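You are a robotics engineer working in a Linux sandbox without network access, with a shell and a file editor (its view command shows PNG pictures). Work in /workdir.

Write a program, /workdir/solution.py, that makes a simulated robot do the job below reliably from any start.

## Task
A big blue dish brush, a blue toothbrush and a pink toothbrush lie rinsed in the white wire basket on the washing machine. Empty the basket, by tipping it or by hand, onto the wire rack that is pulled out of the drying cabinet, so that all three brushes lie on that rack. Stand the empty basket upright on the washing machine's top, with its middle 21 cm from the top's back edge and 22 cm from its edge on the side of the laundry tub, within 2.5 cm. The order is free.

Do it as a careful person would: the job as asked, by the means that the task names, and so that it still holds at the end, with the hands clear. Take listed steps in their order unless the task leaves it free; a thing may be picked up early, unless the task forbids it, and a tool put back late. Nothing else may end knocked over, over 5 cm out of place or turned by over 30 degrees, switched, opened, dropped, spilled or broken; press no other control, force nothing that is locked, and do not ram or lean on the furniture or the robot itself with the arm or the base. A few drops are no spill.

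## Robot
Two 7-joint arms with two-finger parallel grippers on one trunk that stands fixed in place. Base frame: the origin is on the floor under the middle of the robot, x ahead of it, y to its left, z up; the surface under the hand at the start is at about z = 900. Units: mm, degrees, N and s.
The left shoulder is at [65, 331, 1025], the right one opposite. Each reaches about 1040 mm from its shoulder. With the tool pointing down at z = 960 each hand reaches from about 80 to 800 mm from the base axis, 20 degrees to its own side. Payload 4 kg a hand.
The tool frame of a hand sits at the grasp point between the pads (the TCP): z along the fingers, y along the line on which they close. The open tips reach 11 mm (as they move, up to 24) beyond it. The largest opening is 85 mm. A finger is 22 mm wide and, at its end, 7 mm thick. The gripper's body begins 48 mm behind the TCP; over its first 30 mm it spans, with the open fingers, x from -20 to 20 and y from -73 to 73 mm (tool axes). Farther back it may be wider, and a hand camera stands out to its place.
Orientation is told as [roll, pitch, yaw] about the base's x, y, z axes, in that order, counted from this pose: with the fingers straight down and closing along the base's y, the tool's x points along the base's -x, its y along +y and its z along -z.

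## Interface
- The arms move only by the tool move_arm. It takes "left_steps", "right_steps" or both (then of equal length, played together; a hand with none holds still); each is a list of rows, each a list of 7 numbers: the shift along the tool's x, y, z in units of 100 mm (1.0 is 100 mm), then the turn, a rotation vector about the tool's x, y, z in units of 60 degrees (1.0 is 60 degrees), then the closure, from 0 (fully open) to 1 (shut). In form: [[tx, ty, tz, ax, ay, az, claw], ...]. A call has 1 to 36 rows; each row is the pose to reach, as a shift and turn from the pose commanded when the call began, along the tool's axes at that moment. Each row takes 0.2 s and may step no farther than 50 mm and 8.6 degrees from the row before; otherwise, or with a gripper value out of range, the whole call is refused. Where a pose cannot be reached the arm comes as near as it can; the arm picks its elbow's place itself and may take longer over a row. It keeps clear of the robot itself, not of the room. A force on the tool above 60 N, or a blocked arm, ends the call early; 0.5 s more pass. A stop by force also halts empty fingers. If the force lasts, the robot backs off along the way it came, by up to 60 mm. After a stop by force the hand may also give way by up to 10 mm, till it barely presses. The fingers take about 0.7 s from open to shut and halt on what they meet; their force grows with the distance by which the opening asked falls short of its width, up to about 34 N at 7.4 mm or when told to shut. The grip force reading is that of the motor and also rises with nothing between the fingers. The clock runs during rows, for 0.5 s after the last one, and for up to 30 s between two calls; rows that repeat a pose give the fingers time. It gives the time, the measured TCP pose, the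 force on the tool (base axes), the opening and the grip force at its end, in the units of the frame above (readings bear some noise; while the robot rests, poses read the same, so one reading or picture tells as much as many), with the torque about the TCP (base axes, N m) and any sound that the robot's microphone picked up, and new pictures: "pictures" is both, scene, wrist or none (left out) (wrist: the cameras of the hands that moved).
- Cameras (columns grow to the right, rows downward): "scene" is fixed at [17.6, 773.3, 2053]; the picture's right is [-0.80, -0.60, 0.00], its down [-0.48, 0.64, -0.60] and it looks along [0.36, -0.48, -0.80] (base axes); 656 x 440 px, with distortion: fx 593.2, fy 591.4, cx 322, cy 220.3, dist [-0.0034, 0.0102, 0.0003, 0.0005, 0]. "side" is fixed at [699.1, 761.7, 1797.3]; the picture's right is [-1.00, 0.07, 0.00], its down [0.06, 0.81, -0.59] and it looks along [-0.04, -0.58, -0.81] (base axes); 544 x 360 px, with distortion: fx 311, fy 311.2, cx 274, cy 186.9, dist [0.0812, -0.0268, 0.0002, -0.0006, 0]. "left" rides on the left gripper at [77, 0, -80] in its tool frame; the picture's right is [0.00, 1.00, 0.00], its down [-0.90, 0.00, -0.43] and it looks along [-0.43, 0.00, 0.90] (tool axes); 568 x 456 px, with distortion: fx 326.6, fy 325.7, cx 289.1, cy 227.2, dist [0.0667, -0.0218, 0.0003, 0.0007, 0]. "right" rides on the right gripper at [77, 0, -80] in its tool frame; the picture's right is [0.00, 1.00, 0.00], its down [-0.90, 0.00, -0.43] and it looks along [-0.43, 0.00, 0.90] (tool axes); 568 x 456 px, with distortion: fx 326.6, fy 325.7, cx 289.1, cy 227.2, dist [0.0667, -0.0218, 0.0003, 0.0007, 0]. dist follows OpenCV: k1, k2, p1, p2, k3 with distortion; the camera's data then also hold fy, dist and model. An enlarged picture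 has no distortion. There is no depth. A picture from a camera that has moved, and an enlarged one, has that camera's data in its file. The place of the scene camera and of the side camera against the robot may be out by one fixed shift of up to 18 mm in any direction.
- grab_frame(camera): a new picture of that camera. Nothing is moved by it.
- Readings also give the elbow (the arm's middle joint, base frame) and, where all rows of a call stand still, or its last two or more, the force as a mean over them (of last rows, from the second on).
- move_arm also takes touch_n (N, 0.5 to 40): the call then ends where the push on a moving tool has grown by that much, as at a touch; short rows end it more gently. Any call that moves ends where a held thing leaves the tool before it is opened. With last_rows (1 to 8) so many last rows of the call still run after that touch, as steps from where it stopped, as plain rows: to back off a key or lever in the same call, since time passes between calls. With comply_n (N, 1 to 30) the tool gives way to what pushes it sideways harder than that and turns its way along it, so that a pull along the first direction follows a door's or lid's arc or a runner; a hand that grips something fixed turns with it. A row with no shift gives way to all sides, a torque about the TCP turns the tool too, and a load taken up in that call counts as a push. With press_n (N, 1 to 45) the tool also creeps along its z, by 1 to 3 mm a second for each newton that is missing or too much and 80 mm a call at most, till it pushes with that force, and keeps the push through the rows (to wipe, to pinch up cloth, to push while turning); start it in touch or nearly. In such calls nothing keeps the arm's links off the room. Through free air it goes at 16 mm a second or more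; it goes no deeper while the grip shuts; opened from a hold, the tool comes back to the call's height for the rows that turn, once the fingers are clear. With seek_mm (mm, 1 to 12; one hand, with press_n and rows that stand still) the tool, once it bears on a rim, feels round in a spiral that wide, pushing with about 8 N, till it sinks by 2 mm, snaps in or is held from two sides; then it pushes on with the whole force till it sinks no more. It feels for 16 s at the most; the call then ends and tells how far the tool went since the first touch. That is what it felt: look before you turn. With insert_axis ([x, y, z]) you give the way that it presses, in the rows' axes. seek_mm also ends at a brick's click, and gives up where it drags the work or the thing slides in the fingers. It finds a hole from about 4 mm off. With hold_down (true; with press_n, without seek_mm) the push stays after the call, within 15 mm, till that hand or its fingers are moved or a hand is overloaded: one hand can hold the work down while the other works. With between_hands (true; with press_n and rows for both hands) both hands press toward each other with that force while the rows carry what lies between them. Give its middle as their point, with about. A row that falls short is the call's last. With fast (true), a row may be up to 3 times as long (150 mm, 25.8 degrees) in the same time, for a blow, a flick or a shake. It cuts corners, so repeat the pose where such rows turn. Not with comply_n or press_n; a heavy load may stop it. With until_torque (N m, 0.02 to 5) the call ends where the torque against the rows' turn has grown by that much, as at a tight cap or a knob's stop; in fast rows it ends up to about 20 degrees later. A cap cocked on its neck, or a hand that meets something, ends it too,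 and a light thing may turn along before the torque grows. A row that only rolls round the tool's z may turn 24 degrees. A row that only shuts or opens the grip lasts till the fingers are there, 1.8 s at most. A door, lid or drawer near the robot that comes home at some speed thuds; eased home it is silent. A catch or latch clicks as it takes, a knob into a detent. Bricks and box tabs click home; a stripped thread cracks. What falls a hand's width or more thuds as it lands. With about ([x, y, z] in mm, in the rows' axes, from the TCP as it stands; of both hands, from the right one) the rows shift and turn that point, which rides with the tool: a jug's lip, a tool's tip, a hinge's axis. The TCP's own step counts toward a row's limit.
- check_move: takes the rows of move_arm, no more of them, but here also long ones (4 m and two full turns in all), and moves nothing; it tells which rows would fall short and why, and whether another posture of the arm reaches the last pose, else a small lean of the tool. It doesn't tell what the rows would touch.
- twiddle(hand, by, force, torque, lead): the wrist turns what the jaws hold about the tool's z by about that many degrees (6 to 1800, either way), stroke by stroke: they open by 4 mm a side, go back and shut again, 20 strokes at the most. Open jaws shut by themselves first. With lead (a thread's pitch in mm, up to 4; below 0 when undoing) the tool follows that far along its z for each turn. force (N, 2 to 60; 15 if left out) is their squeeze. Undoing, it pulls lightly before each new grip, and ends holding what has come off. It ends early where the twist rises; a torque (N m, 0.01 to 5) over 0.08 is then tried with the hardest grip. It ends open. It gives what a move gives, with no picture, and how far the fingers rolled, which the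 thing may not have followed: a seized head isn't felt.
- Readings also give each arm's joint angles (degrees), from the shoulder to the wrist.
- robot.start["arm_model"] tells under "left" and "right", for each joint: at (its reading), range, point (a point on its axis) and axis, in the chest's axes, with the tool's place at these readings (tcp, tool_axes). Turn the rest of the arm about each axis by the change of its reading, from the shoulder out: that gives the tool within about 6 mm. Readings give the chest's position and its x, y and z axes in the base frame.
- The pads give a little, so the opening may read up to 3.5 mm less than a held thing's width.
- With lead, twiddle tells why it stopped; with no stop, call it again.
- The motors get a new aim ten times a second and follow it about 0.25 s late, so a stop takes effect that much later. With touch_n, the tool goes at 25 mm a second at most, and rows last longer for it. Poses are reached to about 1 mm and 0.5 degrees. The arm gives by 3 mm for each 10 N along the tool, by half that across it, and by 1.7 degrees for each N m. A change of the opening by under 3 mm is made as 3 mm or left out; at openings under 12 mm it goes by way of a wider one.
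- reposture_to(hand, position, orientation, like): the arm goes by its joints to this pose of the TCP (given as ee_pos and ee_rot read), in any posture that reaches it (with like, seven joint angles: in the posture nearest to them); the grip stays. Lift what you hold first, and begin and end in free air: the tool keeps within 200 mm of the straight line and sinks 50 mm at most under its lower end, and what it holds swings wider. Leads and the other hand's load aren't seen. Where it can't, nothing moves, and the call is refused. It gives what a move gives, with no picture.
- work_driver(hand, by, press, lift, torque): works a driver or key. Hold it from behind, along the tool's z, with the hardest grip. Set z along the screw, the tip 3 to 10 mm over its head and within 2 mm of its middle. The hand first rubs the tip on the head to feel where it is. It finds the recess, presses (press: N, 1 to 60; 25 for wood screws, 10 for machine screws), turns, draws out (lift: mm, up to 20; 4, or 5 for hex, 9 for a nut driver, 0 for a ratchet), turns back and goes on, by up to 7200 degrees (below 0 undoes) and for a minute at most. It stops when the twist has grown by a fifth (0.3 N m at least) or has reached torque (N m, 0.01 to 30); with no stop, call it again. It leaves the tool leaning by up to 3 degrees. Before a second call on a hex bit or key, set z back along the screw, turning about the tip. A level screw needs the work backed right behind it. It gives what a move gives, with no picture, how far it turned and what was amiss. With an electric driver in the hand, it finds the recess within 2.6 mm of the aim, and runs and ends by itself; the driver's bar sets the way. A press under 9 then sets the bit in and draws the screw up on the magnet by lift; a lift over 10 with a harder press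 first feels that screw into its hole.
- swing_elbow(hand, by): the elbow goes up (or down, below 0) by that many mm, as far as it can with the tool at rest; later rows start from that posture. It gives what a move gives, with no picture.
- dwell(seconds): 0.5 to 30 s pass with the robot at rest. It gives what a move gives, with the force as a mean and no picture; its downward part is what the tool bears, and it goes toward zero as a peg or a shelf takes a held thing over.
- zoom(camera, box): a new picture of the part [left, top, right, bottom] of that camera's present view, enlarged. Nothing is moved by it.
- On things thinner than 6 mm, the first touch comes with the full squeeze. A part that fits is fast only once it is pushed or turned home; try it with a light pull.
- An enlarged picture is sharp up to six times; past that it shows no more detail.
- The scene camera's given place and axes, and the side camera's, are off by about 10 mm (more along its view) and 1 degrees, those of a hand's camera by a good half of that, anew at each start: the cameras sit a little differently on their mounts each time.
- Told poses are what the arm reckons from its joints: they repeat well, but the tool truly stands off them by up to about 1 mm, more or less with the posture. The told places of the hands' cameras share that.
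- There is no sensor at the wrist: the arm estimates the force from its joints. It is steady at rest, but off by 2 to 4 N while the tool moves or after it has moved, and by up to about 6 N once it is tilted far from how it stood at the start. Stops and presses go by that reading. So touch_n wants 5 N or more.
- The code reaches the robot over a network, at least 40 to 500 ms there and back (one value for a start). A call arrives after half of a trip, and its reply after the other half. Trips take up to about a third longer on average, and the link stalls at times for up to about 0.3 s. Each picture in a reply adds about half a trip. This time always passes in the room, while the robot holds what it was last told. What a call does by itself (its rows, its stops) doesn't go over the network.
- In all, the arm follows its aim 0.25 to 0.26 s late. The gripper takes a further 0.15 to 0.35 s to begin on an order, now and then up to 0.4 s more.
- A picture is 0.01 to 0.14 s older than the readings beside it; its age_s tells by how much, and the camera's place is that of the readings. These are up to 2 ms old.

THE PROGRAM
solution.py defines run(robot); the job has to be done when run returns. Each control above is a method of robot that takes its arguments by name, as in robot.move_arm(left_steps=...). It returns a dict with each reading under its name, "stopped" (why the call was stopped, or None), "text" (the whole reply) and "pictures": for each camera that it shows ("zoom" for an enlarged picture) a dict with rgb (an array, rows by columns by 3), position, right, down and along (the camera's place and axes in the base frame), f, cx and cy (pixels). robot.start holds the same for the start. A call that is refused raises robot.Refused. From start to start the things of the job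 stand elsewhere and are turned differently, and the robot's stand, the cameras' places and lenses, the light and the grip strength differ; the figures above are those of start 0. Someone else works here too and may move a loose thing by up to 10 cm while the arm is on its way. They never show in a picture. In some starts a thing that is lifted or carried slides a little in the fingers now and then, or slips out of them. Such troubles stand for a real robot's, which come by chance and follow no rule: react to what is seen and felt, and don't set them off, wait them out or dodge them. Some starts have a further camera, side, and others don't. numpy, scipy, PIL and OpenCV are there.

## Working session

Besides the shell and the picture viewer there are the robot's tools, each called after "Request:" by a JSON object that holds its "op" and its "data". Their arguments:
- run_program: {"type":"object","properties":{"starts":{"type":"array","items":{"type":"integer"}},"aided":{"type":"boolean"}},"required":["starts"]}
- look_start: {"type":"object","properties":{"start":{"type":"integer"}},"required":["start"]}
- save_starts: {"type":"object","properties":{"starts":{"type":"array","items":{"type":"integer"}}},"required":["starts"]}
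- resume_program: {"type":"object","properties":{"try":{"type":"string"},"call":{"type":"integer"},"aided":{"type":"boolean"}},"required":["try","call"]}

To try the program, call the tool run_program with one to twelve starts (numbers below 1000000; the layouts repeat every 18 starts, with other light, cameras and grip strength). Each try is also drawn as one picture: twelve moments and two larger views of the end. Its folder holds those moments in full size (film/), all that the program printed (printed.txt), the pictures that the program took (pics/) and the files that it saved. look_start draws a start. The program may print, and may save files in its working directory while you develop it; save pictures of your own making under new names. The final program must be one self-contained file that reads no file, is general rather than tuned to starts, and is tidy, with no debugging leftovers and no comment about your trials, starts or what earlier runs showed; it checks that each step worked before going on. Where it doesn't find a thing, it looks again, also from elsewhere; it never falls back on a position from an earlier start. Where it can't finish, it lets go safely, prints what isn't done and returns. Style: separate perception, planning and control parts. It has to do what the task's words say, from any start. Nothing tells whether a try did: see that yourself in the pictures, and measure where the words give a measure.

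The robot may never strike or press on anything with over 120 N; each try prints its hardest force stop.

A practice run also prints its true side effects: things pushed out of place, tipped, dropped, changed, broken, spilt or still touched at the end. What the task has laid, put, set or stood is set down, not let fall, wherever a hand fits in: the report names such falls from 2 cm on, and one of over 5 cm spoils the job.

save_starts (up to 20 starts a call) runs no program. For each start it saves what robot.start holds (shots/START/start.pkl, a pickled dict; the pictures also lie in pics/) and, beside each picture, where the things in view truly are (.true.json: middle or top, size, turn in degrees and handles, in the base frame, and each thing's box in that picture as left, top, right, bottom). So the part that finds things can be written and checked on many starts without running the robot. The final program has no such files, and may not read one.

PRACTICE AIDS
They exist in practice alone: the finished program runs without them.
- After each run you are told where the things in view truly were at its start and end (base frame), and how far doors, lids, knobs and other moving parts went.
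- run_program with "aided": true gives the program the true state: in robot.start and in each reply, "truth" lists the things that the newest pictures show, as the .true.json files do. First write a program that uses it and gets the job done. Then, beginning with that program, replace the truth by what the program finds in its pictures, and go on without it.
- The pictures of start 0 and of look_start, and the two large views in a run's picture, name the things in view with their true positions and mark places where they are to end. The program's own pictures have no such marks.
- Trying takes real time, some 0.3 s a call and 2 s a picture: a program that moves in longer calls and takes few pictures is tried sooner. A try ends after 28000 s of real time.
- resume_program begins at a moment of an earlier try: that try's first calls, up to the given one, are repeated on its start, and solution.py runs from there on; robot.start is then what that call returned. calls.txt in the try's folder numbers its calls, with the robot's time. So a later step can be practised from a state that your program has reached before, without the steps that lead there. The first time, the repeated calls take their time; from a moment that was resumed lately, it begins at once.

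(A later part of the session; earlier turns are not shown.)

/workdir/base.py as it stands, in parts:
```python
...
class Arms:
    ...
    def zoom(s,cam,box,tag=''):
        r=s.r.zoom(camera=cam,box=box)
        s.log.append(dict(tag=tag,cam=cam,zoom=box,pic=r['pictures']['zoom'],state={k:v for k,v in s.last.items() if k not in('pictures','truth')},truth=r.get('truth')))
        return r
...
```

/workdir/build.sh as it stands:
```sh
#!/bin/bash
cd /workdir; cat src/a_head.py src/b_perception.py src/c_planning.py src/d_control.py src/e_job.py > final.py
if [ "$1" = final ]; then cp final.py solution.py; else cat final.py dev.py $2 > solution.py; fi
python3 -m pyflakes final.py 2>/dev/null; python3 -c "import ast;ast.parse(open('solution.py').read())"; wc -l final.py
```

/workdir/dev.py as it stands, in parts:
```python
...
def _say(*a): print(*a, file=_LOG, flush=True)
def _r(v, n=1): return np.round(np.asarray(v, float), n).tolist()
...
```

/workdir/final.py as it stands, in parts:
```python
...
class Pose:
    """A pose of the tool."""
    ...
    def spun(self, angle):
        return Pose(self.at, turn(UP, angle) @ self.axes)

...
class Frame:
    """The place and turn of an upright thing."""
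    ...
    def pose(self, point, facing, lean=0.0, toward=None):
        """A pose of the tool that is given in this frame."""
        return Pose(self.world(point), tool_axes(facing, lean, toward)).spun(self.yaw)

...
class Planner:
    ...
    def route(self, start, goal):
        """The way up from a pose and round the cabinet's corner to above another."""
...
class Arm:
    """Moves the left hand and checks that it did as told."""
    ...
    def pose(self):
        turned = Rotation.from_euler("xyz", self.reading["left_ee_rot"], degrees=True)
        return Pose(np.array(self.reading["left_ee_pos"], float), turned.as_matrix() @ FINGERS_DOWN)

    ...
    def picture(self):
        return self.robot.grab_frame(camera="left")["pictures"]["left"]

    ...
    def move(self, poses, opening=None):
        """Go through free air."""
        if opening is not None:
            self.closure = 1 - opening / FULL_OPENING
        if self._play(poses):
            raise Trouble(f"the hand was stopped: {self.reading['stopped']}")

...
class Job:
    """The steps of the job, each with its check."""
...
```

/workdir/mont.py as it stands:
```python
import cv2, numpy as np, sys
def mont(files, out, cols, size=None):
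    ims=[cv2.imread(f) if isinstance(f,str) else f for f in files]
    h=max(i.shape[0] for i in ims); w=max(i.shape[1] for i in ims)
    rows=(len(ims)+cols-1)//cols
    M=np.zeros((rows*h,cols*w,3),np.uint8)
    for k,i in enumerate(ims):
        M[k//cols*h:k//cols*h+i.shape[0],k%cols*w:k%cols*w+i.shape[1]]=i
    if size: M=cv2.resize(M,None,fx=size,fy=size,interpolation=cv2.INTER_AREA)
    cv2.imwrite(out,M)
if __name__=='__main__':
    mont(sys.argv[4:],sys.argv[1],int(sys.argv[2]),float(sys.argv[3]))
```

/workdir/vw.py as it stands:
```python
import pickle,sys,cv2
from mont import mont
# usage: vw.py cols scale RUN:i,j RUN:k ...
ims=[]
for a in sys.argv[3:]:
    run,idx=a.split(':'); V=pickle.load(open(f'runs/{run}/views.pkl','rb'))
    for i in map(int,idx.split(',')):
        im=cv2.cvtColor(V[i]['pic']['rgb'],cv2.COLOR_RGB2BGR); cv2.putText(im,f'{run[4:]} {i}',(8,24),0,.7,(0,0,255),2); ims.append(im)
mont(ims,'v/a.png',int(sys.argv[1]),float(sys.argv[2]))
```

```bash
cd /workdir && sed -n '1,200p' runs/017_start35/dev.txt | grep -n -m1 -B32 'find_outline B None' | cut -c1-190 | grep -v 'picture'; echo; grep -E '^[0-9]+ (move|repo)' runs/017_start27/dev.txt | sed -E 's/ t [0-9.]+//; s/ w .* q / q /; s/stopped.*//' | head -62 | awk 'NR<12 || NR%3==0' | cut -c1-150
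```

```text
58-42 move 1  t 118.7 [245.5, -171.1, 928.1] [-15.0, -0.3, 90.2] w 32.8 F [1.6, 2.5, 0.9] q [65.0, 36.0, -22.0, 83.0, 31.0, 65.0, -7.0] 
59-43 move 7  t 121.0 [308.4, -103.7, 1160.3] [-0.3, 25.2, 89.8] w 85.3 F [1.6, 2.6, -1.4] q [26.0, 13.0, -32.0, 78.0, -7.0, 70.0, 35.0] 
61-    find_brushes dish [246.0, -165.1, 901.5] -93.2 (0.9s)
62-45 move 19  t 127.2 [613.2, 347.6, 1147.6] [0.1, 24.6, -179.8] w 85.3 F [-2.0, 1.0, 0.0] q [-9.0, 16.0, -8.0, 75.0, 2.0, 65.0, 0.0] 
64-    find_outline B [672.7, 347.4, 852.7] -0.1 s0.92 v0.87 [0.6, -1.9, 0.5, 0.2, 0.8, -0.1] (1.5s)
65-    find_brushes pink [610.3, 315.9, 856.0] 1.2 | blue [683.3, 340.4, 856.0] 1.5 (1.1s)
66-    grip pink toothbrush [600.3, 316.7, 880.4] z[0.0, -0.05, -1.0] face 1 merit 6.9 (0.1s)
67-47 move 5  t 133.2 [599.5, 316.5, 1110.0] [2.7, 0.2, -178.7] w 26.9 F [-0.4, 2.6, -2.2] q [-4.0, 33.0, -8.0, 50.0, 2.0, 97.0, -4.0] 
68-48 move 2 T t 136.5 [600.6, 316.4, 1049.7] [3.1, -0.1, -178.7] w 26.9 F [2.4, 2.2, 0.1] q [-4.0, 33.0, -8.0, 61.0, 1.0, 86.0, -4.0] 
70-    sideways_error 0.5 (0.0s)
71-50 move 3 T t 142.6 [600.2, 317.1, 935.5] [3.1, 0.0, -178.7] w 26.9 F [1.2, 1.3, 0.5] q [-6.0, 37.0, -9.0, 76.0, 2.0, 68.0, -4.0] 
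73-    sideways_error 0.25 (0.0s)
74-52 move 1  t 144.2 [600.5, 317.0, 924.7] [3.1, -0.1, -178.8] w 26.9 F [0.3, 2.0, -0.4] q [-6.0, 38.0, -9.0, 77.0, 3.0, 66.0, -4.0] 
75-53 move 1 T t 146.6 [600.5, 316.5, 889.3] [3.1, 0.0, -178.8] w 26.9 F [-0.9, 2.7, -0.5] q [-6.0, 40.0, -9.0, 80.0, 3.0, 61.0, -4.0] 
76-54 move 15 T t 150.0 [600.2, 316.7, 880.6] [2.9, 0.1, -178.7] w 26.9 F [-0.7, 2.2, -0.8] q [-5.0, 40.0, -9.0, 80.0, 3.0, 60.0, -4.0] stopped in row 12 (left hand): the force on the tool c
77-55 move 1  t 151.1 [600.3, 316.7, 880.6] [2.9, 0.1, -178.7] w 26.9 F [-0.8, 2.1, 0.6] q [-5.0, 40.0, -9.0, 80.0, 3.0, 60.0, -4.0] 
78-56 move 1  t 152.5 [600.5, 317.2, 881.1] [2.8, 0.1, -178.7] w 15.1 F [-0.5, 1.9, 1.8] q [-5.0, 40.0, -8.0, 80.0, 3.0, 60.0, -4.0] 
79-    laying_pose [320.5, -155.1, 925.9] z[-0.05, -0.0, -1.0] (0.1s)
80-57 move 25  t 158.7 [319.0, -154.8, 1008.5] [3.1, 0.1, 89.7] w 14.7 F [0.4, 3.1, -0.7] q [44.0, 40.0, -34.0, 62.0, 18.0, 84.0, 17.0] 
81-58 move 2 T t 162.0 [321.3, -154.2, 951.2] [3.1, -0.2, 90.2] w 14.7 F [-0.2, 1.1, 0.2] q [43.0, 42.0, -34.0, 69.0, 20.0, 76.0, 15.0] 
82-59 move 1 T t 163.5 [320.2, -155.9, 933.7] [3.1, -0.2, 90.2] w 14.7 F [0.7, 1.9, -0.8] q [44.0, 43.0, -33.0, 70.0, 20.0, 74.0, 14.0] 
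83-60 move 14 T t 166.5 [320.2, -155.5, 928.7] [2.9, 0.3, 90.2] w 14.7 F [2.3, 2.6, -2.8] q [43.0, 43.0, -33.0, 72.0, 20.0, 72.0, 14.0] stopped in row 11 (left hand): the force on the tool c
84-61 move 1  t 168.2 [320.2, -155.6, 928.7] [2.9, 0.3, 90.2] w 28.8 F [2.3, 2.5, -3.3] q [43.0, 43.0, -33.0, 72.0, 20.0, 72.0, 14.0] 
85-62 move 6  t 170.3 [308.0, -105.2, 1159.5] [-0.4, 25.0, 89.5] w 85.3 F [3.1, 1.3, -2.4] q [18.0, 15.0, -44.0, 78.0, -2.0, 69.0, 31.0] 
87-    find_brushes dish [251.5, -165.2, 901.5] -91.0 | pink [317.6, -121.1, 901.5] 91.7 (0.8s)
88-64 move 19  t 176.4 [612.5, 347.9, 1150.2] [0.3, 24.6, -179.8] w 85.3 F [1.9, 1.7, 0.0] q [-18.0, 17.0, -22.0, 74.0, 7.0, 66.0, -3.0] 
90:    find_outline B None (1.0s)

1 repo 0  [466.6, 419.0, 1096.5] [0.1, 0.0, 0.0] q [30.0, 20.0, 62.0, 82.0, -17.0, 88.0, -149.0] 
2 repo 0  [430.1, 300.0, 1200.1] [-0.1, 49.9, -180.0] q [-10.0, -26.0, -11.0, 116.0, -5.0, 39.0, 0.0] 
4 move 15  [323.5, -1.5, 1130.1] [0.0, 40.1, 105.0] q [46.0, -8.0, 11.0, 111.0, -32.0, 48.0, 56.0] 
6 move 13  [324.6, -141.4, 1080.7] [12.9, 7.4, -178.9] q [58.0, 21.0, -4.0, 76.0, 2.0, 68.0, -62.0] 
8 move 20  [324.7, -140.7, 1079.1] [-9.4, 3.4, 49.6] q [42.0, 28.0, -33.0, 69.0, 17.0, 77.0, 58.0] 
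10 move 27  [627.8, 428.2, 1180.2] [0.2, 45.2, -179.7] q [-16.0, 7.0, 0.0, 91.0, -18.0, 39.0, 25.0] 
12 move 7  [592.8, 226.2, 1148.6] [0.0, 25.0, -179.8] q [11.0, 14.0, -5.0, 77.0, 8.0, 65.0, -17.0] 
14 move 5  [657.6, 258.0, 1111.1] [-5.5, 3.7, -179.4] q [9.0, 42.0, -2.0, 32.0, 8.0, 103.0, -10.0] 
15 move 2 T [657.5, 258.6, 1050.7] [-5.9, 0.0, -179.4] q [9.0, 44.0, -2.0, 40.0, 7.0, 97.0, -10.0] 
17 move 3 T [658.5, 258.9, 935.8] [-5.9, 0.0, -179.3] q [8.0, 46.0, -4.0, 58.0, 9.0, 78.0, -13.0] 
19 move 1  [658.4, 259.9, 926.2] [-6.0, 0.1, -179.8] q [8.0, 46.0, -4.0, 59.0, 9.0, 76.0, -13.0] 
20 move 1 T [657.7, 259.0, 888.8] [-6.1, 0.2, -179.4] q [8.0, 48.0, -3.0, 63.0, 9.0, 71.0, -14.0] 
23 move 1  [658.1, 257.9, 880.2] [-5.8, -0.2, -179.4] q [8.0, 49.0, -4.0, 63.0, 9.0, 70.0, -14.0] 
26 move 1 T [248.9, -172.6, 933.5] [-6.2, 0.2, 89.5] q [56.0, 38.0, -29.0, 79.0, 26.0, 67.0, 1.0] 
29 move 8  [310.8, -107.7, 1160.6] [0.1, 24.8, 90.5] q [22.0, 15.0, -39.0, 77.0, -4.0, 70.0, 32.0] 
34 move 2 T [580.9, 198.6, 1049.4] [2.9, 0.0, -179.3] q [-0.0, 34.0, -25.0, 62.0, 11.0, 86.0, -22.0] 
39 move 1 T [581.0, 198.4, 888.2] [2.9, -0.1, -179.3] q [-1.0, 41.0, -24.0, 81.0, 14.0, 61.0, -25.0] 
42 move 1  [581.6, 199.9, 879.6] [3.2, 0.2, -179.3] q [-1.0, 41.0, -24.0, 82.0, 14.0, 59.0, -25.0] 
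45 move 1 T [326.1, -158.0, 932.2] [3.2, 0.1, 90.3] q [39.0, 47.0, -44.0, 69.0, 28.0, 76.0, 9.0] 
48 move 7  [309.7, -108.0, 1159.7] [-0.4, 24.8, 89.9] q [10.0, 20.0, -61.0, 77.0, 8.0, 70.0, 23.0] 
53 move 2 T [672.4, 218.2, 1049.5] [0.1, -0.2, -177.7] q [1.0, 52.0, -40.0, 31.0, 31.0, 103.0, -23.0] 
58 move 1 T [671.9, 219.7, 886.9] [0.0, -0.2, -177.6] q [-6.0, 56.0, -41.0, 57.0, 34.0, 78.0, -31.0] 
61 move 1  [671.9, 219.2, 878.8] [0.0, -0.1, -178.2] q [-6.0, 57.0, -41.0, 58.0, 34.0, 76.0, -31.0] 
64 move 1 T [381.0, -177.0, 931.6] [0.1, 0.3, 89.7] q [36.0, 55.0, -56.0, 59.0, 43.0, 84.0, 8.0] 
67 move 8  [309.2, -108.4, 1160.2] [-0.4, 24.6, 90.2] q [4.0, 28.0, -80.0, 76.0, 23.0, 73.0, 11.0] 
73 move 7  [593.1, 224.6, 1151.3] [0.3, 25.3, 179.5] q [-126.0, -23.0, -114.0, 76.0, -26.0, 70.0, 10.0] 
78 move 2 T [643.4, 324.4, 992.0] [0.3, 37.8, -178.8] q [-147.0, -26.0, -131.0, 106.0, -56.0, 27.0, 49.0] 
81 move 1 T [828.9, 524.9, 1000.3] [0.2, 38.0, 180.0] q [-175.0, -64.0, -97.0, 55.0, -95.0, 75.0, 53.0] 
```

View /workdir/runs/017_start35/film.png

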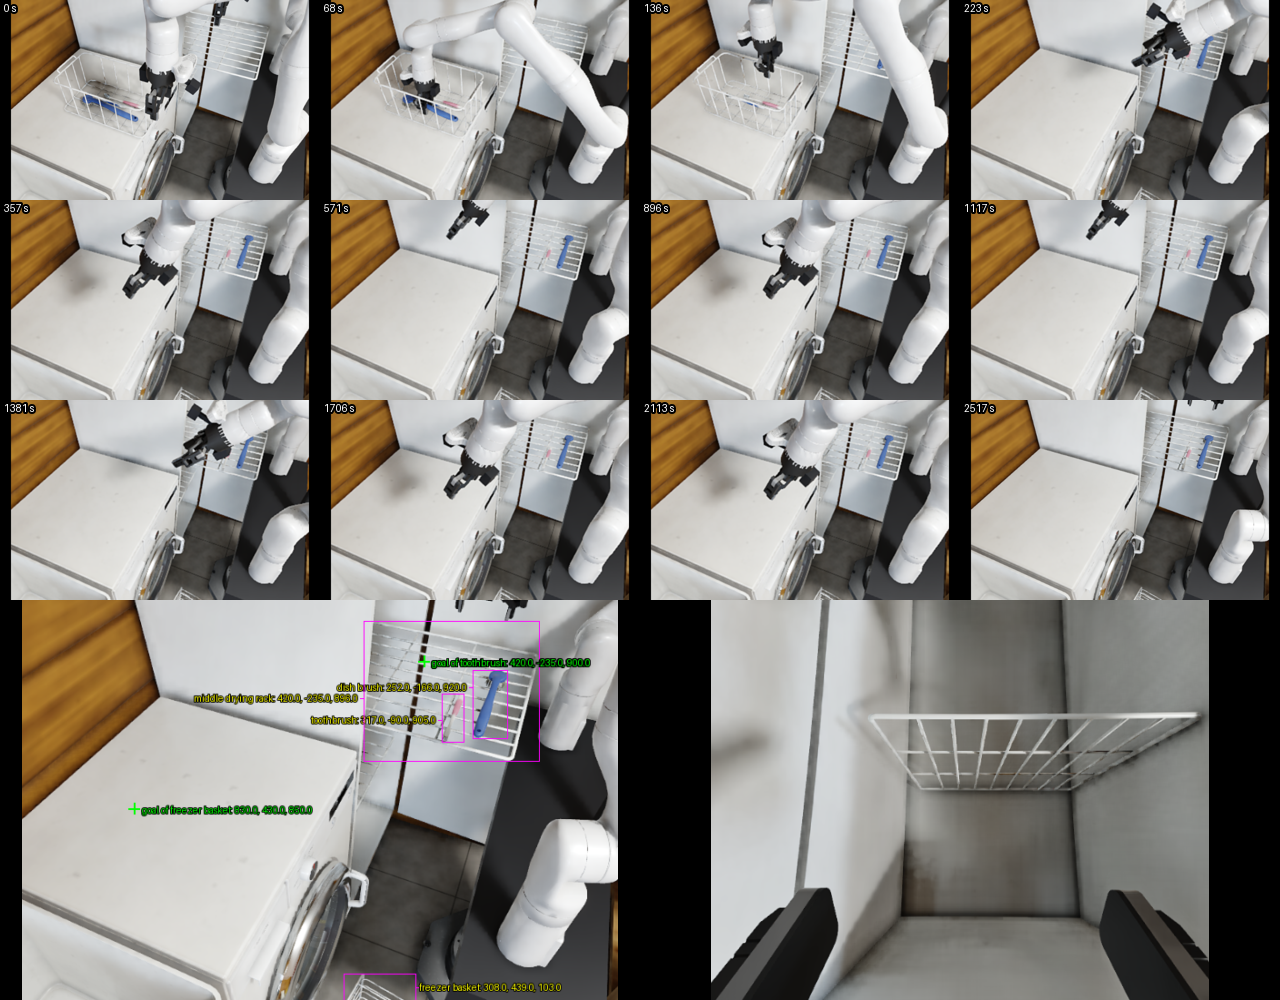

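```bash
cd /workdir && python3 vw.py 2 0.9 017_start35:12,14,15,16; sed -n 54,66p runs/017_start35/calls.txt; ls runs/017_start35/film runs/017_start35 | head -40
```

```text
54 150.0 s move_arm
55 151.1 s move_arm
56 152.5 s move_arm
57 158.7 s move_arm
58 162.0 s move_arm
59 163.5 s move_arm
60 166.5 s move_arm
61 168.2 s move_arm
62 170.3 s move_arm
63 170.7 s grab_frame
64 176.4 s move_arm
65 176.8 s grab_frame
66 179.7 s move_arm
runs/017_start35:
calls.txt
dev.txt
film
film.png
pics
printed.txt
solution.py
views.pkl

runs/017_start35/film:
00_0s.png
01_68s.png
02_136s.png
03_223s.png
04_357s.png
05_571s.png
06_896s.png
07_1117s.png
08_1381s.png
09_1706s.png
10_2113s.png
11_2517s.png
```

View /workdir/v/a.png

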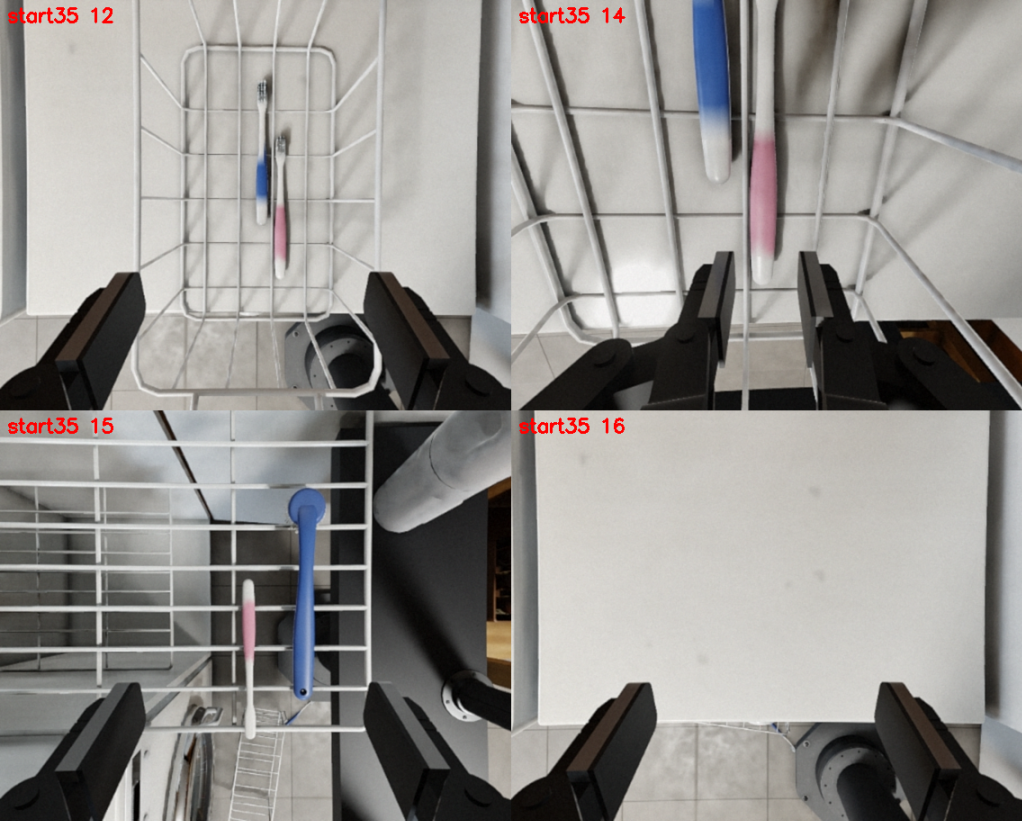

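```bash
cd /workdir && grep -E 'find_outline (W|R)' runs/017_start35/dev.txt | head -3; cat > x4.py <<'EOF'

Arm.shoulder = np.array([65.4, 330.9, 1024.9])
def run(robot):
    job = Job(robot); sc = job.scene; arm = job.arm
    sc.washer, sc.rack, sc.basket = Frame(775, 350, 850, 0), Frame(420, -225, 902, 0), Frame(672.7, 347.4, 850, 0)
    arm.closure, arm.holds = 1.0, True
    goal = Pose(np.array([320.5, -155.1, 925.9]), arm.pose.spun(-91).axes)
    way = job.plan.route(arm.pose, goal); ims = []
    for a, b in ((0, 1), (1, 3), (3, 6), (6, 8), (8, 10), (10, 13)):
        arm.move(way[a:b]); _say(b, _r(arm.pose.at), arm.opening, arm.reading["left_ft_force"])
        z = robot.zoom(camera="scene", box=[60, 40, 460, 340])["pictures"]["zoom"]["rgb"]
        ims.append(np.vstack([cv2.resize(z, (400, 300)), cv2.resize(arm.picture()["rgb"], (400, 320))]))
    cv2.imwrite("m.png", np.vstack([np.hstack(ims[:3]), np.hstack(ims[3:])])[:, :, ::-1])
EOF
./build.sh dev x4.py
```

```text
    find_outline W [770.4, 357.2, 850.0] 0.2 s0.91 v0.90 [-0.0, 0.1, 0.2, 0.1, 0.5, -0.2] (3.3s)
    find_outline R [419.5, -235.1, 901.5] 0.0 s0.93 v0.61 [0.6, -1.9, 0.5, 0.2, 0.8, -0.1] (2.2s)
    find_outline W [773.6, 352.4, 850.0] 0.0 s0.93 v0.75 [0.6, -1.9, 0.5, 0.2, 0.8, -0.1] (1.2s)
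1288 final.py
```

Request:
{"op": "resume_program", "data": {"try": "017_start35", "call": 56}}

```text
start 35: the program crashed; ended at 156 s after 4 calls; force stops 0; side effects: none; picture: runs/018_start35/film.png
truly, at the start (base frame, mm): dish brush middle [673.0, 376.0, 876.0], turned 0.0 degrees; top of the middle drying rack top [420.0, -235.0, 900.0], turned -90.0 degrees; toothbrush middle [643.0, 311.0, 864.0], turned 0.0 degrees; toothbrush middle [713.0, 336.0, 864.0], turned 0.0 degrees; freezer basket middle [673.0, 341.0, 935.0], turned -90.0 degrees; washing machine top top [775.0, 350.0, 850.0], turned -90.0 degrees; middle drying rack middle [420.0, -235.0, 896.0], slid to 360.0 (shut 0.0, open 360.0); washing machine program dial middle [486.0, 355.0, 776.0], turned to 0.0 degrees (shut 0.0, open 315.0); washing machine soap drawer middle [577.0, 535.0, 770.0], slid to 0.0 (shut 0.0, open 200.0); washing machine start button middle [494.0, 95.0, 760.0], slid to -0.0 (shut 0.0, open 2.0); washing machine power button middle [494.0, 200.0, 760.0], slid to -0.0 (shut 0.0, open 2.0)
truly, at the end (base frame, mm): dish brush middle [247.0, -166.0, 920.0], turned -92.0 degrees; top of the middle drying rack top [420.0, -235.0, 900.0], turned -90.0 degrees; toothbrush middle [612.0, 310.0, 864.0], turned 3.0 degrees; toothbrush middle [713.0, 336.0, 864.0], turned 1.0 degrees; freezer basket middle [673.0, 341.0, 935.0], turned -89.0 degrees; washing machine top top [775.0, 350.0, 850.0], turned -90.0 degrees; washing machine program dial middle [486.0, 355.0, 776.0], turned to 0.0 degrees (shut 0.0, open 315.0); washing machine power button middle [494.0, 200.0, 760.0], slid to -0.0 (shut 0.0, open 2.0); washing machine soap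 drawer middle [577.0, 535.0, 770.0], slid to 0.0 (shut 0.0, open 200.0); washing machine start button middle [494.0, 95.0, 760.0], slid to -0.0 (shut 0.0, open 2.0)
truly, parts that move: middle drying rack slides from 0 (shut) to 360 (open) mm: 360 at the start, 360 to 360 on the way, 360 at the end; washing machine program dial turns from 0 (shut) to 315 (open) degrees: 0 at the start, 0 to 0 on the way, 0 at the end; washing machine soap drawer slides from 0 (shut) to 200 (open) mm: 0 at the start, 0 to 0 on the way, 0 at the end; washing machine start button slides from 0 (shut) to 2 (open) mm: -0 at the start, -0 to -0 on the way, -0 at the end; washing machine power button slides from 0 (shut) to 2 (open) mm: -0 at the start, -0 to -0 on the way, -0 at the end; drying cabinet door turns from 0 (shut) to 86 (open) degrees: 86 at the start, 86 to 86 on the way, 86 at the end
Traceback (most recent call last):
  File "solution.py", line 1342, in run
    arm.move(way[a:b]); _say(b, _r(arm.pose.at), arm.opening, arm.reading["left_ft_force"])
    ~~~~~~~~^^^^^^^^^^
  File "solution.py", line 958, in move
    if self._play(poses):
       ~~~~~~~~~~^^^^^^^
  File "solution.py", line 946, in _play
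    raise Trouble("what the hand held has left the fingers")
<run_path>.Trouble: what the hand held has left the fingers
```

```bash
cd /workdir && for s in 24 25 28 29 30 31 35; do echo "== $s"; awk '/^    grip/ && !/None/{g=$0} /^[0-9]+ move/{p2=p1; p1=p0; p0=$0} /PRINT Trying again: (what the hand|the fingers)/{print g; print p1; print p0}' runs/017_start$s/dev.txt | sed -E 's/ q \[[^]]*\]//; s/ \([0-9.]+s\)//' | cut -c1-170; done; echo; for s in 24 25 26 27 28 29 30 31 32 33 34; do echo -n "$s: "; awk '/laying_pose/{getline n; split(p,a," w "); split(n,b," w "); printf "%s>%s  ", a[2]+0, b[2]+0} {p=$0}' runs/017_start$s/dev.txt; echo; done
```

```text
== 24
    grip pink toothbrush [642.4, 325.3, 880.4] z[0.0, -0.05, -1.0] face 1 merit 7.4
42 move 1  t 115.5 [643.0, 326.0, 880.0] [2.8, 0.0, -179.4] w 15.3 F [-1.1, 2.5, 2.3] 
43 move 27  t 117.3 [642.3, 325.9, 1043.5] [2.9, 0.1, -179.5] w 0.0 F [-1.0, 2.1, -0.6] stopped in row 5 (left hand): the held thing left the tool; 
== 25
    grip dish brush [765.5, 420.6, 881.9] z[0.09, 0.11, -0.99] face 0 merit 7.3
24 move 30  t 71.5 [244.3, -170.0, 1010.1] [-6.0, 5.2, 89.6] w 12.4 F [-0.4, 0.9, -2.3] 
25 move 2 T t 71.9 [244.4, -169.2, 1010.3] [-6.0, 5.2, 89.6] w 0.0 F [-0.4, 0.8, -2.4] stopped in row 1 (left hand): the held thing left the tool; 
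== 28
    grip dish brush [743.2, 196.5, 881.9] z[0.09, 0.1, -0.99] face 0 merit 7.3
23 move 1  t 77.2 [743.8, 195.8, 882.4] [-5.8, 5.0, -179.8] w 19.2 F [-0.4, -0.2, 2.7] 
24 move 28  t 79.3 [743.5, 196.5, 1044.2] [-3.9, 14.3, -179.5] w 0.0 F [-0.6, 0.5, -0.1] stopped in row 5 (left hand): the held thing left the tool; 
== 29
    grip blue toothbrush [671.0, 231.5, 879.3] z[0.0, 0.0, -1.0] face 2 merit 9.8
61 move 1  t 160.9 [671.5, 231.6, 879.9] [-0.1, 0.0, -177.5] w 0.0 F [1.3, 0.5, 3.8] 
62 move 1  t 162.3 [671.6, 232.0, 879.8] [-0.1, 0.0, -177.5] w 26.8 F [1.0, 1.1, 3.4] 
== 30
    grip dish brush [677.1, 342.3, 881.0] z[-0.0, 0.1, -0.99] face 0 merit 8.3
23 move 1  t 69.1 [677.9, 350.6, 881.6] [-6.0, 0.0, -179.9] w 25.3 F [0.2, -0.8, 3.7] 
24 move 28  t 70.9 [678.0, 351.1, 1023.8] [-6.0, 0.0, -179.9] w 0.0 F [-0.2, -1.1, 1.4] stopped in row 4 (left hand): the held thing left the tool; 
== 31
    grip blue toothbrush [667.1, 370.5, 879.4] z[0.0, 0.0, -1.0] face 3 merit 9.8
61 move 1  t 168.7 [666.8, 370.6, 880.1] [0.0, 0.0, -177.8] w 15.1 F [-0.3, 1.6, 3.8] 
62 move 27  t 170.9 [667.7, 370.3, 1053.2] [0.0, -0.2, -177.8] w 0.0 F [-0.2, -0.6, -1.5] stopped in row 5 (left hand): the held thing left the tool; 
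== 35
    grip dish brush [678.7, 376.3, 881.0] z[-0.0, 0.1, -0.99] face 0 merit 8.3
23 move 1  t 70.3 [679.3, 376.6, 881.7] [-6.0, 0.1, -179.6] w 19.1 F [-0.5, 1.8, 3.4] 
24 move 28  t 72.3 [678.4, 377.7, 1052.6] [-5.8, 1.1, -179.6] w 0.0 F [0.0, 1.5, -1.9] stopped in row 5 (left hand): the held thing left the tool; 

24: 19.2>19.2  15.3>0  14.7>14.4  14.4>14.4  
25: 19.7>12.4  15.1>14.9  13.5>11.1  21.6>20  
26: 19.1>19.1  15.1>14.7  14.5>14.5  
27: 19.2>19.2  15>15  14.7>14.7  
28: 19.2>0  15.2>15.2  19.5>19.2  14.7>14.7  
29: 19.2>19.2  14.8>14.8  14.8>14.8  
30: 25.3>0  20>20  15.2>15.2  14.7>14.7  
31: 19.2>19.2  15.1>14.8  15.1>0  15.1>14.3  
32: 20.5>20  15.2>14.7  14.7>14.3  
33: 19.3>19.3  15.1>15.1  14.8>14.8  
34: 19.2>19.2  14.8>14.8  14.4>14.4  
```

```bash
cd /workdir && cat > x4.py <<'EOF'

Arm.shoulder = np.array([65.4, 330.9, 1024.9])
def run(robot):
    job = Job(robot); sc = job.scene; arm = job.arm
    sc.washer, sc.rack, sc.basket = Frame(773.6, 352.4, 850, 0), Frame(419.5, -235.1, 901.5, 0), Frame(672.7, 347.4, 850, 0)
    arm.closure, arm.holds = 1.0, False
    goal = Pose(np.array([320.5, -155.1, 925.9]), arm.pose.spun(-91).axes)
    way = job.plan.route(arm.pose, goal); ims = []
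    for a, b in ((0, 7), (7, 9), (9, 11)):
        arm.move(way[a:b]); _say(b, _r(arm.pose.at), arm.opening, arm.reading["left_ft_force"], arm.reading["stopped"])
        z = robot.zoom(camera="scene", box=[60, 40, 460, 340])["pictures"]["zoom"]["rgb"]
        ims.append(np.vstack([cv2.resize(z, (440, 330)), cv2.resize(arm.picture()["rgb"], (440, 350))]))
    cv2.imwrite("m.png", np.hstack(ims)[:, :, ::-1])
EOF
./build.sh dev x4.py
```

```text
1288 final.py
```

Request:
{"op": "resume_program", "data": {"try": "017_start35", "call": 56}}

```text
start 35: the program ran to its end; ended at 161 s after 9 calls; force stops 0; side effects: toothbrush mug toothbrush2 is still touched; picture: runs/019_start35/film.png
truly, at the start (base frame, mm): dish brush middle [673.0, 376.0, 876.0], turned 0.0 degrees; top of the middle drying rack top [420.0, -235.0, 900.0], turned -90.0 degrees; toothbrush middle [643.0, 311.0, 864.0], turned 0.0 degrees; toothbrush middle [713.0, 336.0, 864.0], turned 0.0 degrees; freezer basket middle [673.0, 341.0, 935.0], turned -90.0 degrees; washing machine top top [775.0, 350.0, 850.0], turned -90.0 degrees; middle drying rack middle [420.0, -235.0, 896.0], slid to 360.0 (shut 0.0, open 360.0); washing machine program dial middle [486.0, 355.0, 776.0], turned to 0.0 degrees (shut 0.0, open 315.0); washing machine soap drawer middle [577.0, 535.0, 770.0], slid to 0.0 (shut 0.0, open 200.0); washing machine start button middle [494.0, 95.0, 760.0], slid to -0.0 (shut 0.0, open 2.0); washing machine power button middle [494.0, 200.0, 760.0], slid to -0.0 (shut 0.0, open 2.0)
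truly, at the end (base frame, mm): dish brush middle [247.0, -166.0, 920.0], turned -92.0 degrees; top of the middle drying rack top [420.0, -235.0, 900.0], turned -90.0 degrees; toothbrush middle [477.0, 202.0, 1094.0], turned -25.0 degrees; toothbrush middle [713.0, 336.0, 864.0], turned 1.0 degrees; freezer basket middle [673.0, 341.0, 935.0], turned -89.0 degrees; washing machine top top [775.0, 350.0, 850.0], turned -90.0 degrees; washing machine power button middle [494.0, 200.0, 760.0], slid to -0.0 (shut 0.0, open 2.0); washing machine program dial middle [486.0, 355.0, 776.0], turned to 0.0 degrees (shut 0.0, open 315.0); washing machine start button middle [494.0, 95.0, 760.0], slid to -0.0 (shut 0.0, open 2.0)
truly, parts that move: middle drying rack slides from 0 (shut) to 360 (open) mm: 360 at the start, 360 to 360 on the way, 360 at the end; washing machine program dial turns from 0 (shut) to 315 (open) degrees: 0 at the start, 0 to 0 on the way, 0 at the end; washing machine soap drawer slides from 0 (shut) to 200 (open) mm: 0 at the start, 0 to 0 on the way, 0 at the end; washing machine start button slides from 0 (shut) to 2 (open) mm: -0 at the start, -0 to -0 on the way, -0 at the end; washing machine power button slides from 0 (shut) to 2 (open) mm: -0 at the start, -0 to -0 on the way, -0 at the end
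```

```bash
cd /workdir && cat > solution.py <<'EOF'
import cv2, numpy as np
def run(robot):
    z = robot.grab_frame(camera="scene")["pictures"]["scene"]["rgb"]
    w = robot.grab_frame(camera="left")["pictures"]["left"]["rgb"]
    cv2.imwrite("m.png", np.hstack([z, cv2.resize(w, (548, 440))])[:, :, ::-1])
EOF
```

```text
(no output)
```

Request:
{"op": "resume_program", "data": {"try": "017_start35", "call": 57}}

```text
start 35: the program ran to its end; ended at 160 s after 2 calls; force stops 0; side effects: none; picture: runs/020_start35/film.png
truly, at the start (base frame, mm): dish brush middle [673.0, 376.0, 876.0], turned 0.0 degrees; top of the middle drying rack top [420.0, -235.0, 900.0], turned -90.0 degrees; toothbrush middle [643.0, 311.0, 864.0], turned 0.0 degrees; toothbrush middle [713.0, 336.0, 864.0], turned 0.0 degrees; freezer basket middle [673.0, 341.0, 935.0], turned -90.0 degrees; washing machine top top [775.0, 350.0, 850.0], turned -90.0 degrees; middle drying rack middle [420.0, -235.0, 896.0], slid to 360.0 (shut 0.0, open 360.0); washing machine program dial middle [486.0, 355.0, 776.0], turned to 0.0 degrees (shut 0.0, open 315.0); washing machine soap drawer middle [577.0, 535.0, 770.0], slid to 0.0 (shut 0.0, open 200.0); washing machine start button middle [494.0, 95.0, 760.0], slid to -0.0 (shut 0.0, open 2.0); washing machine power button middle [494.0, 200.0, 760.0], slid to -0.0 (shut 0.0, open 2.0)
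truly, at the end (base frame, mm): dish brush middle [247.0, -166.0, 920.0], turned -92.0 degrees; top of the middle drying rack top [420.0, -235.0, 900.0], turned -90.0 degrees; toothbrush middle [315.0, -168.0, 908.0], turned -91.0 degrees; toothbrush middle [713.0, 336.0, 864.0], turned 1.0 degrees; freezer basket middle [673.0, 341.0, 935.0], turned -89.0 degrees; washing machine top top [775.0, 350.0, 850.0], turned -90.0 degrees; middle drying rack middle [420.0, -235.0, 896.0], slid to 360.0 (shut 0.0, open 360.0); washing machine start button middle [494.0, 95.0, 760.0], slid to -0.0 (shut 0.0, open 2.0); drying cabinet door middle [199.0, -510.0, 884.0], turned to 86.0 degrees (shut 0.0, open 86.0)
truly, parts that move: middle drying rack slides from 0 (shut) to 360 (open) mm: 360 at the start, 360 to 360 on the way, 360 at the end; washing machine program dial turns from 0 (shut) to 315 (open) degrees: 0 at the start, 0 to 0 on the way, 0 at the end; washing machine soap drawer slides from 0 (shut) to 200 (open) mm: 0 at the start, 0 to 0 on the way, 0 at the end; washing machine start button slides from 0 (shut) to 2 (open) mm: -0 at the start, -0 to -0 on the way, -0 at the end; washing machine power button slides from 0 (shut) to 2 (open) mm: -0 at the start, -0 to -0 on the way, -0 at the end; drying cabinet door turns from 0 (shut) to 86 (open) degrees: 86 at the start, 86 to 86 on the way, 86 at the end
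```

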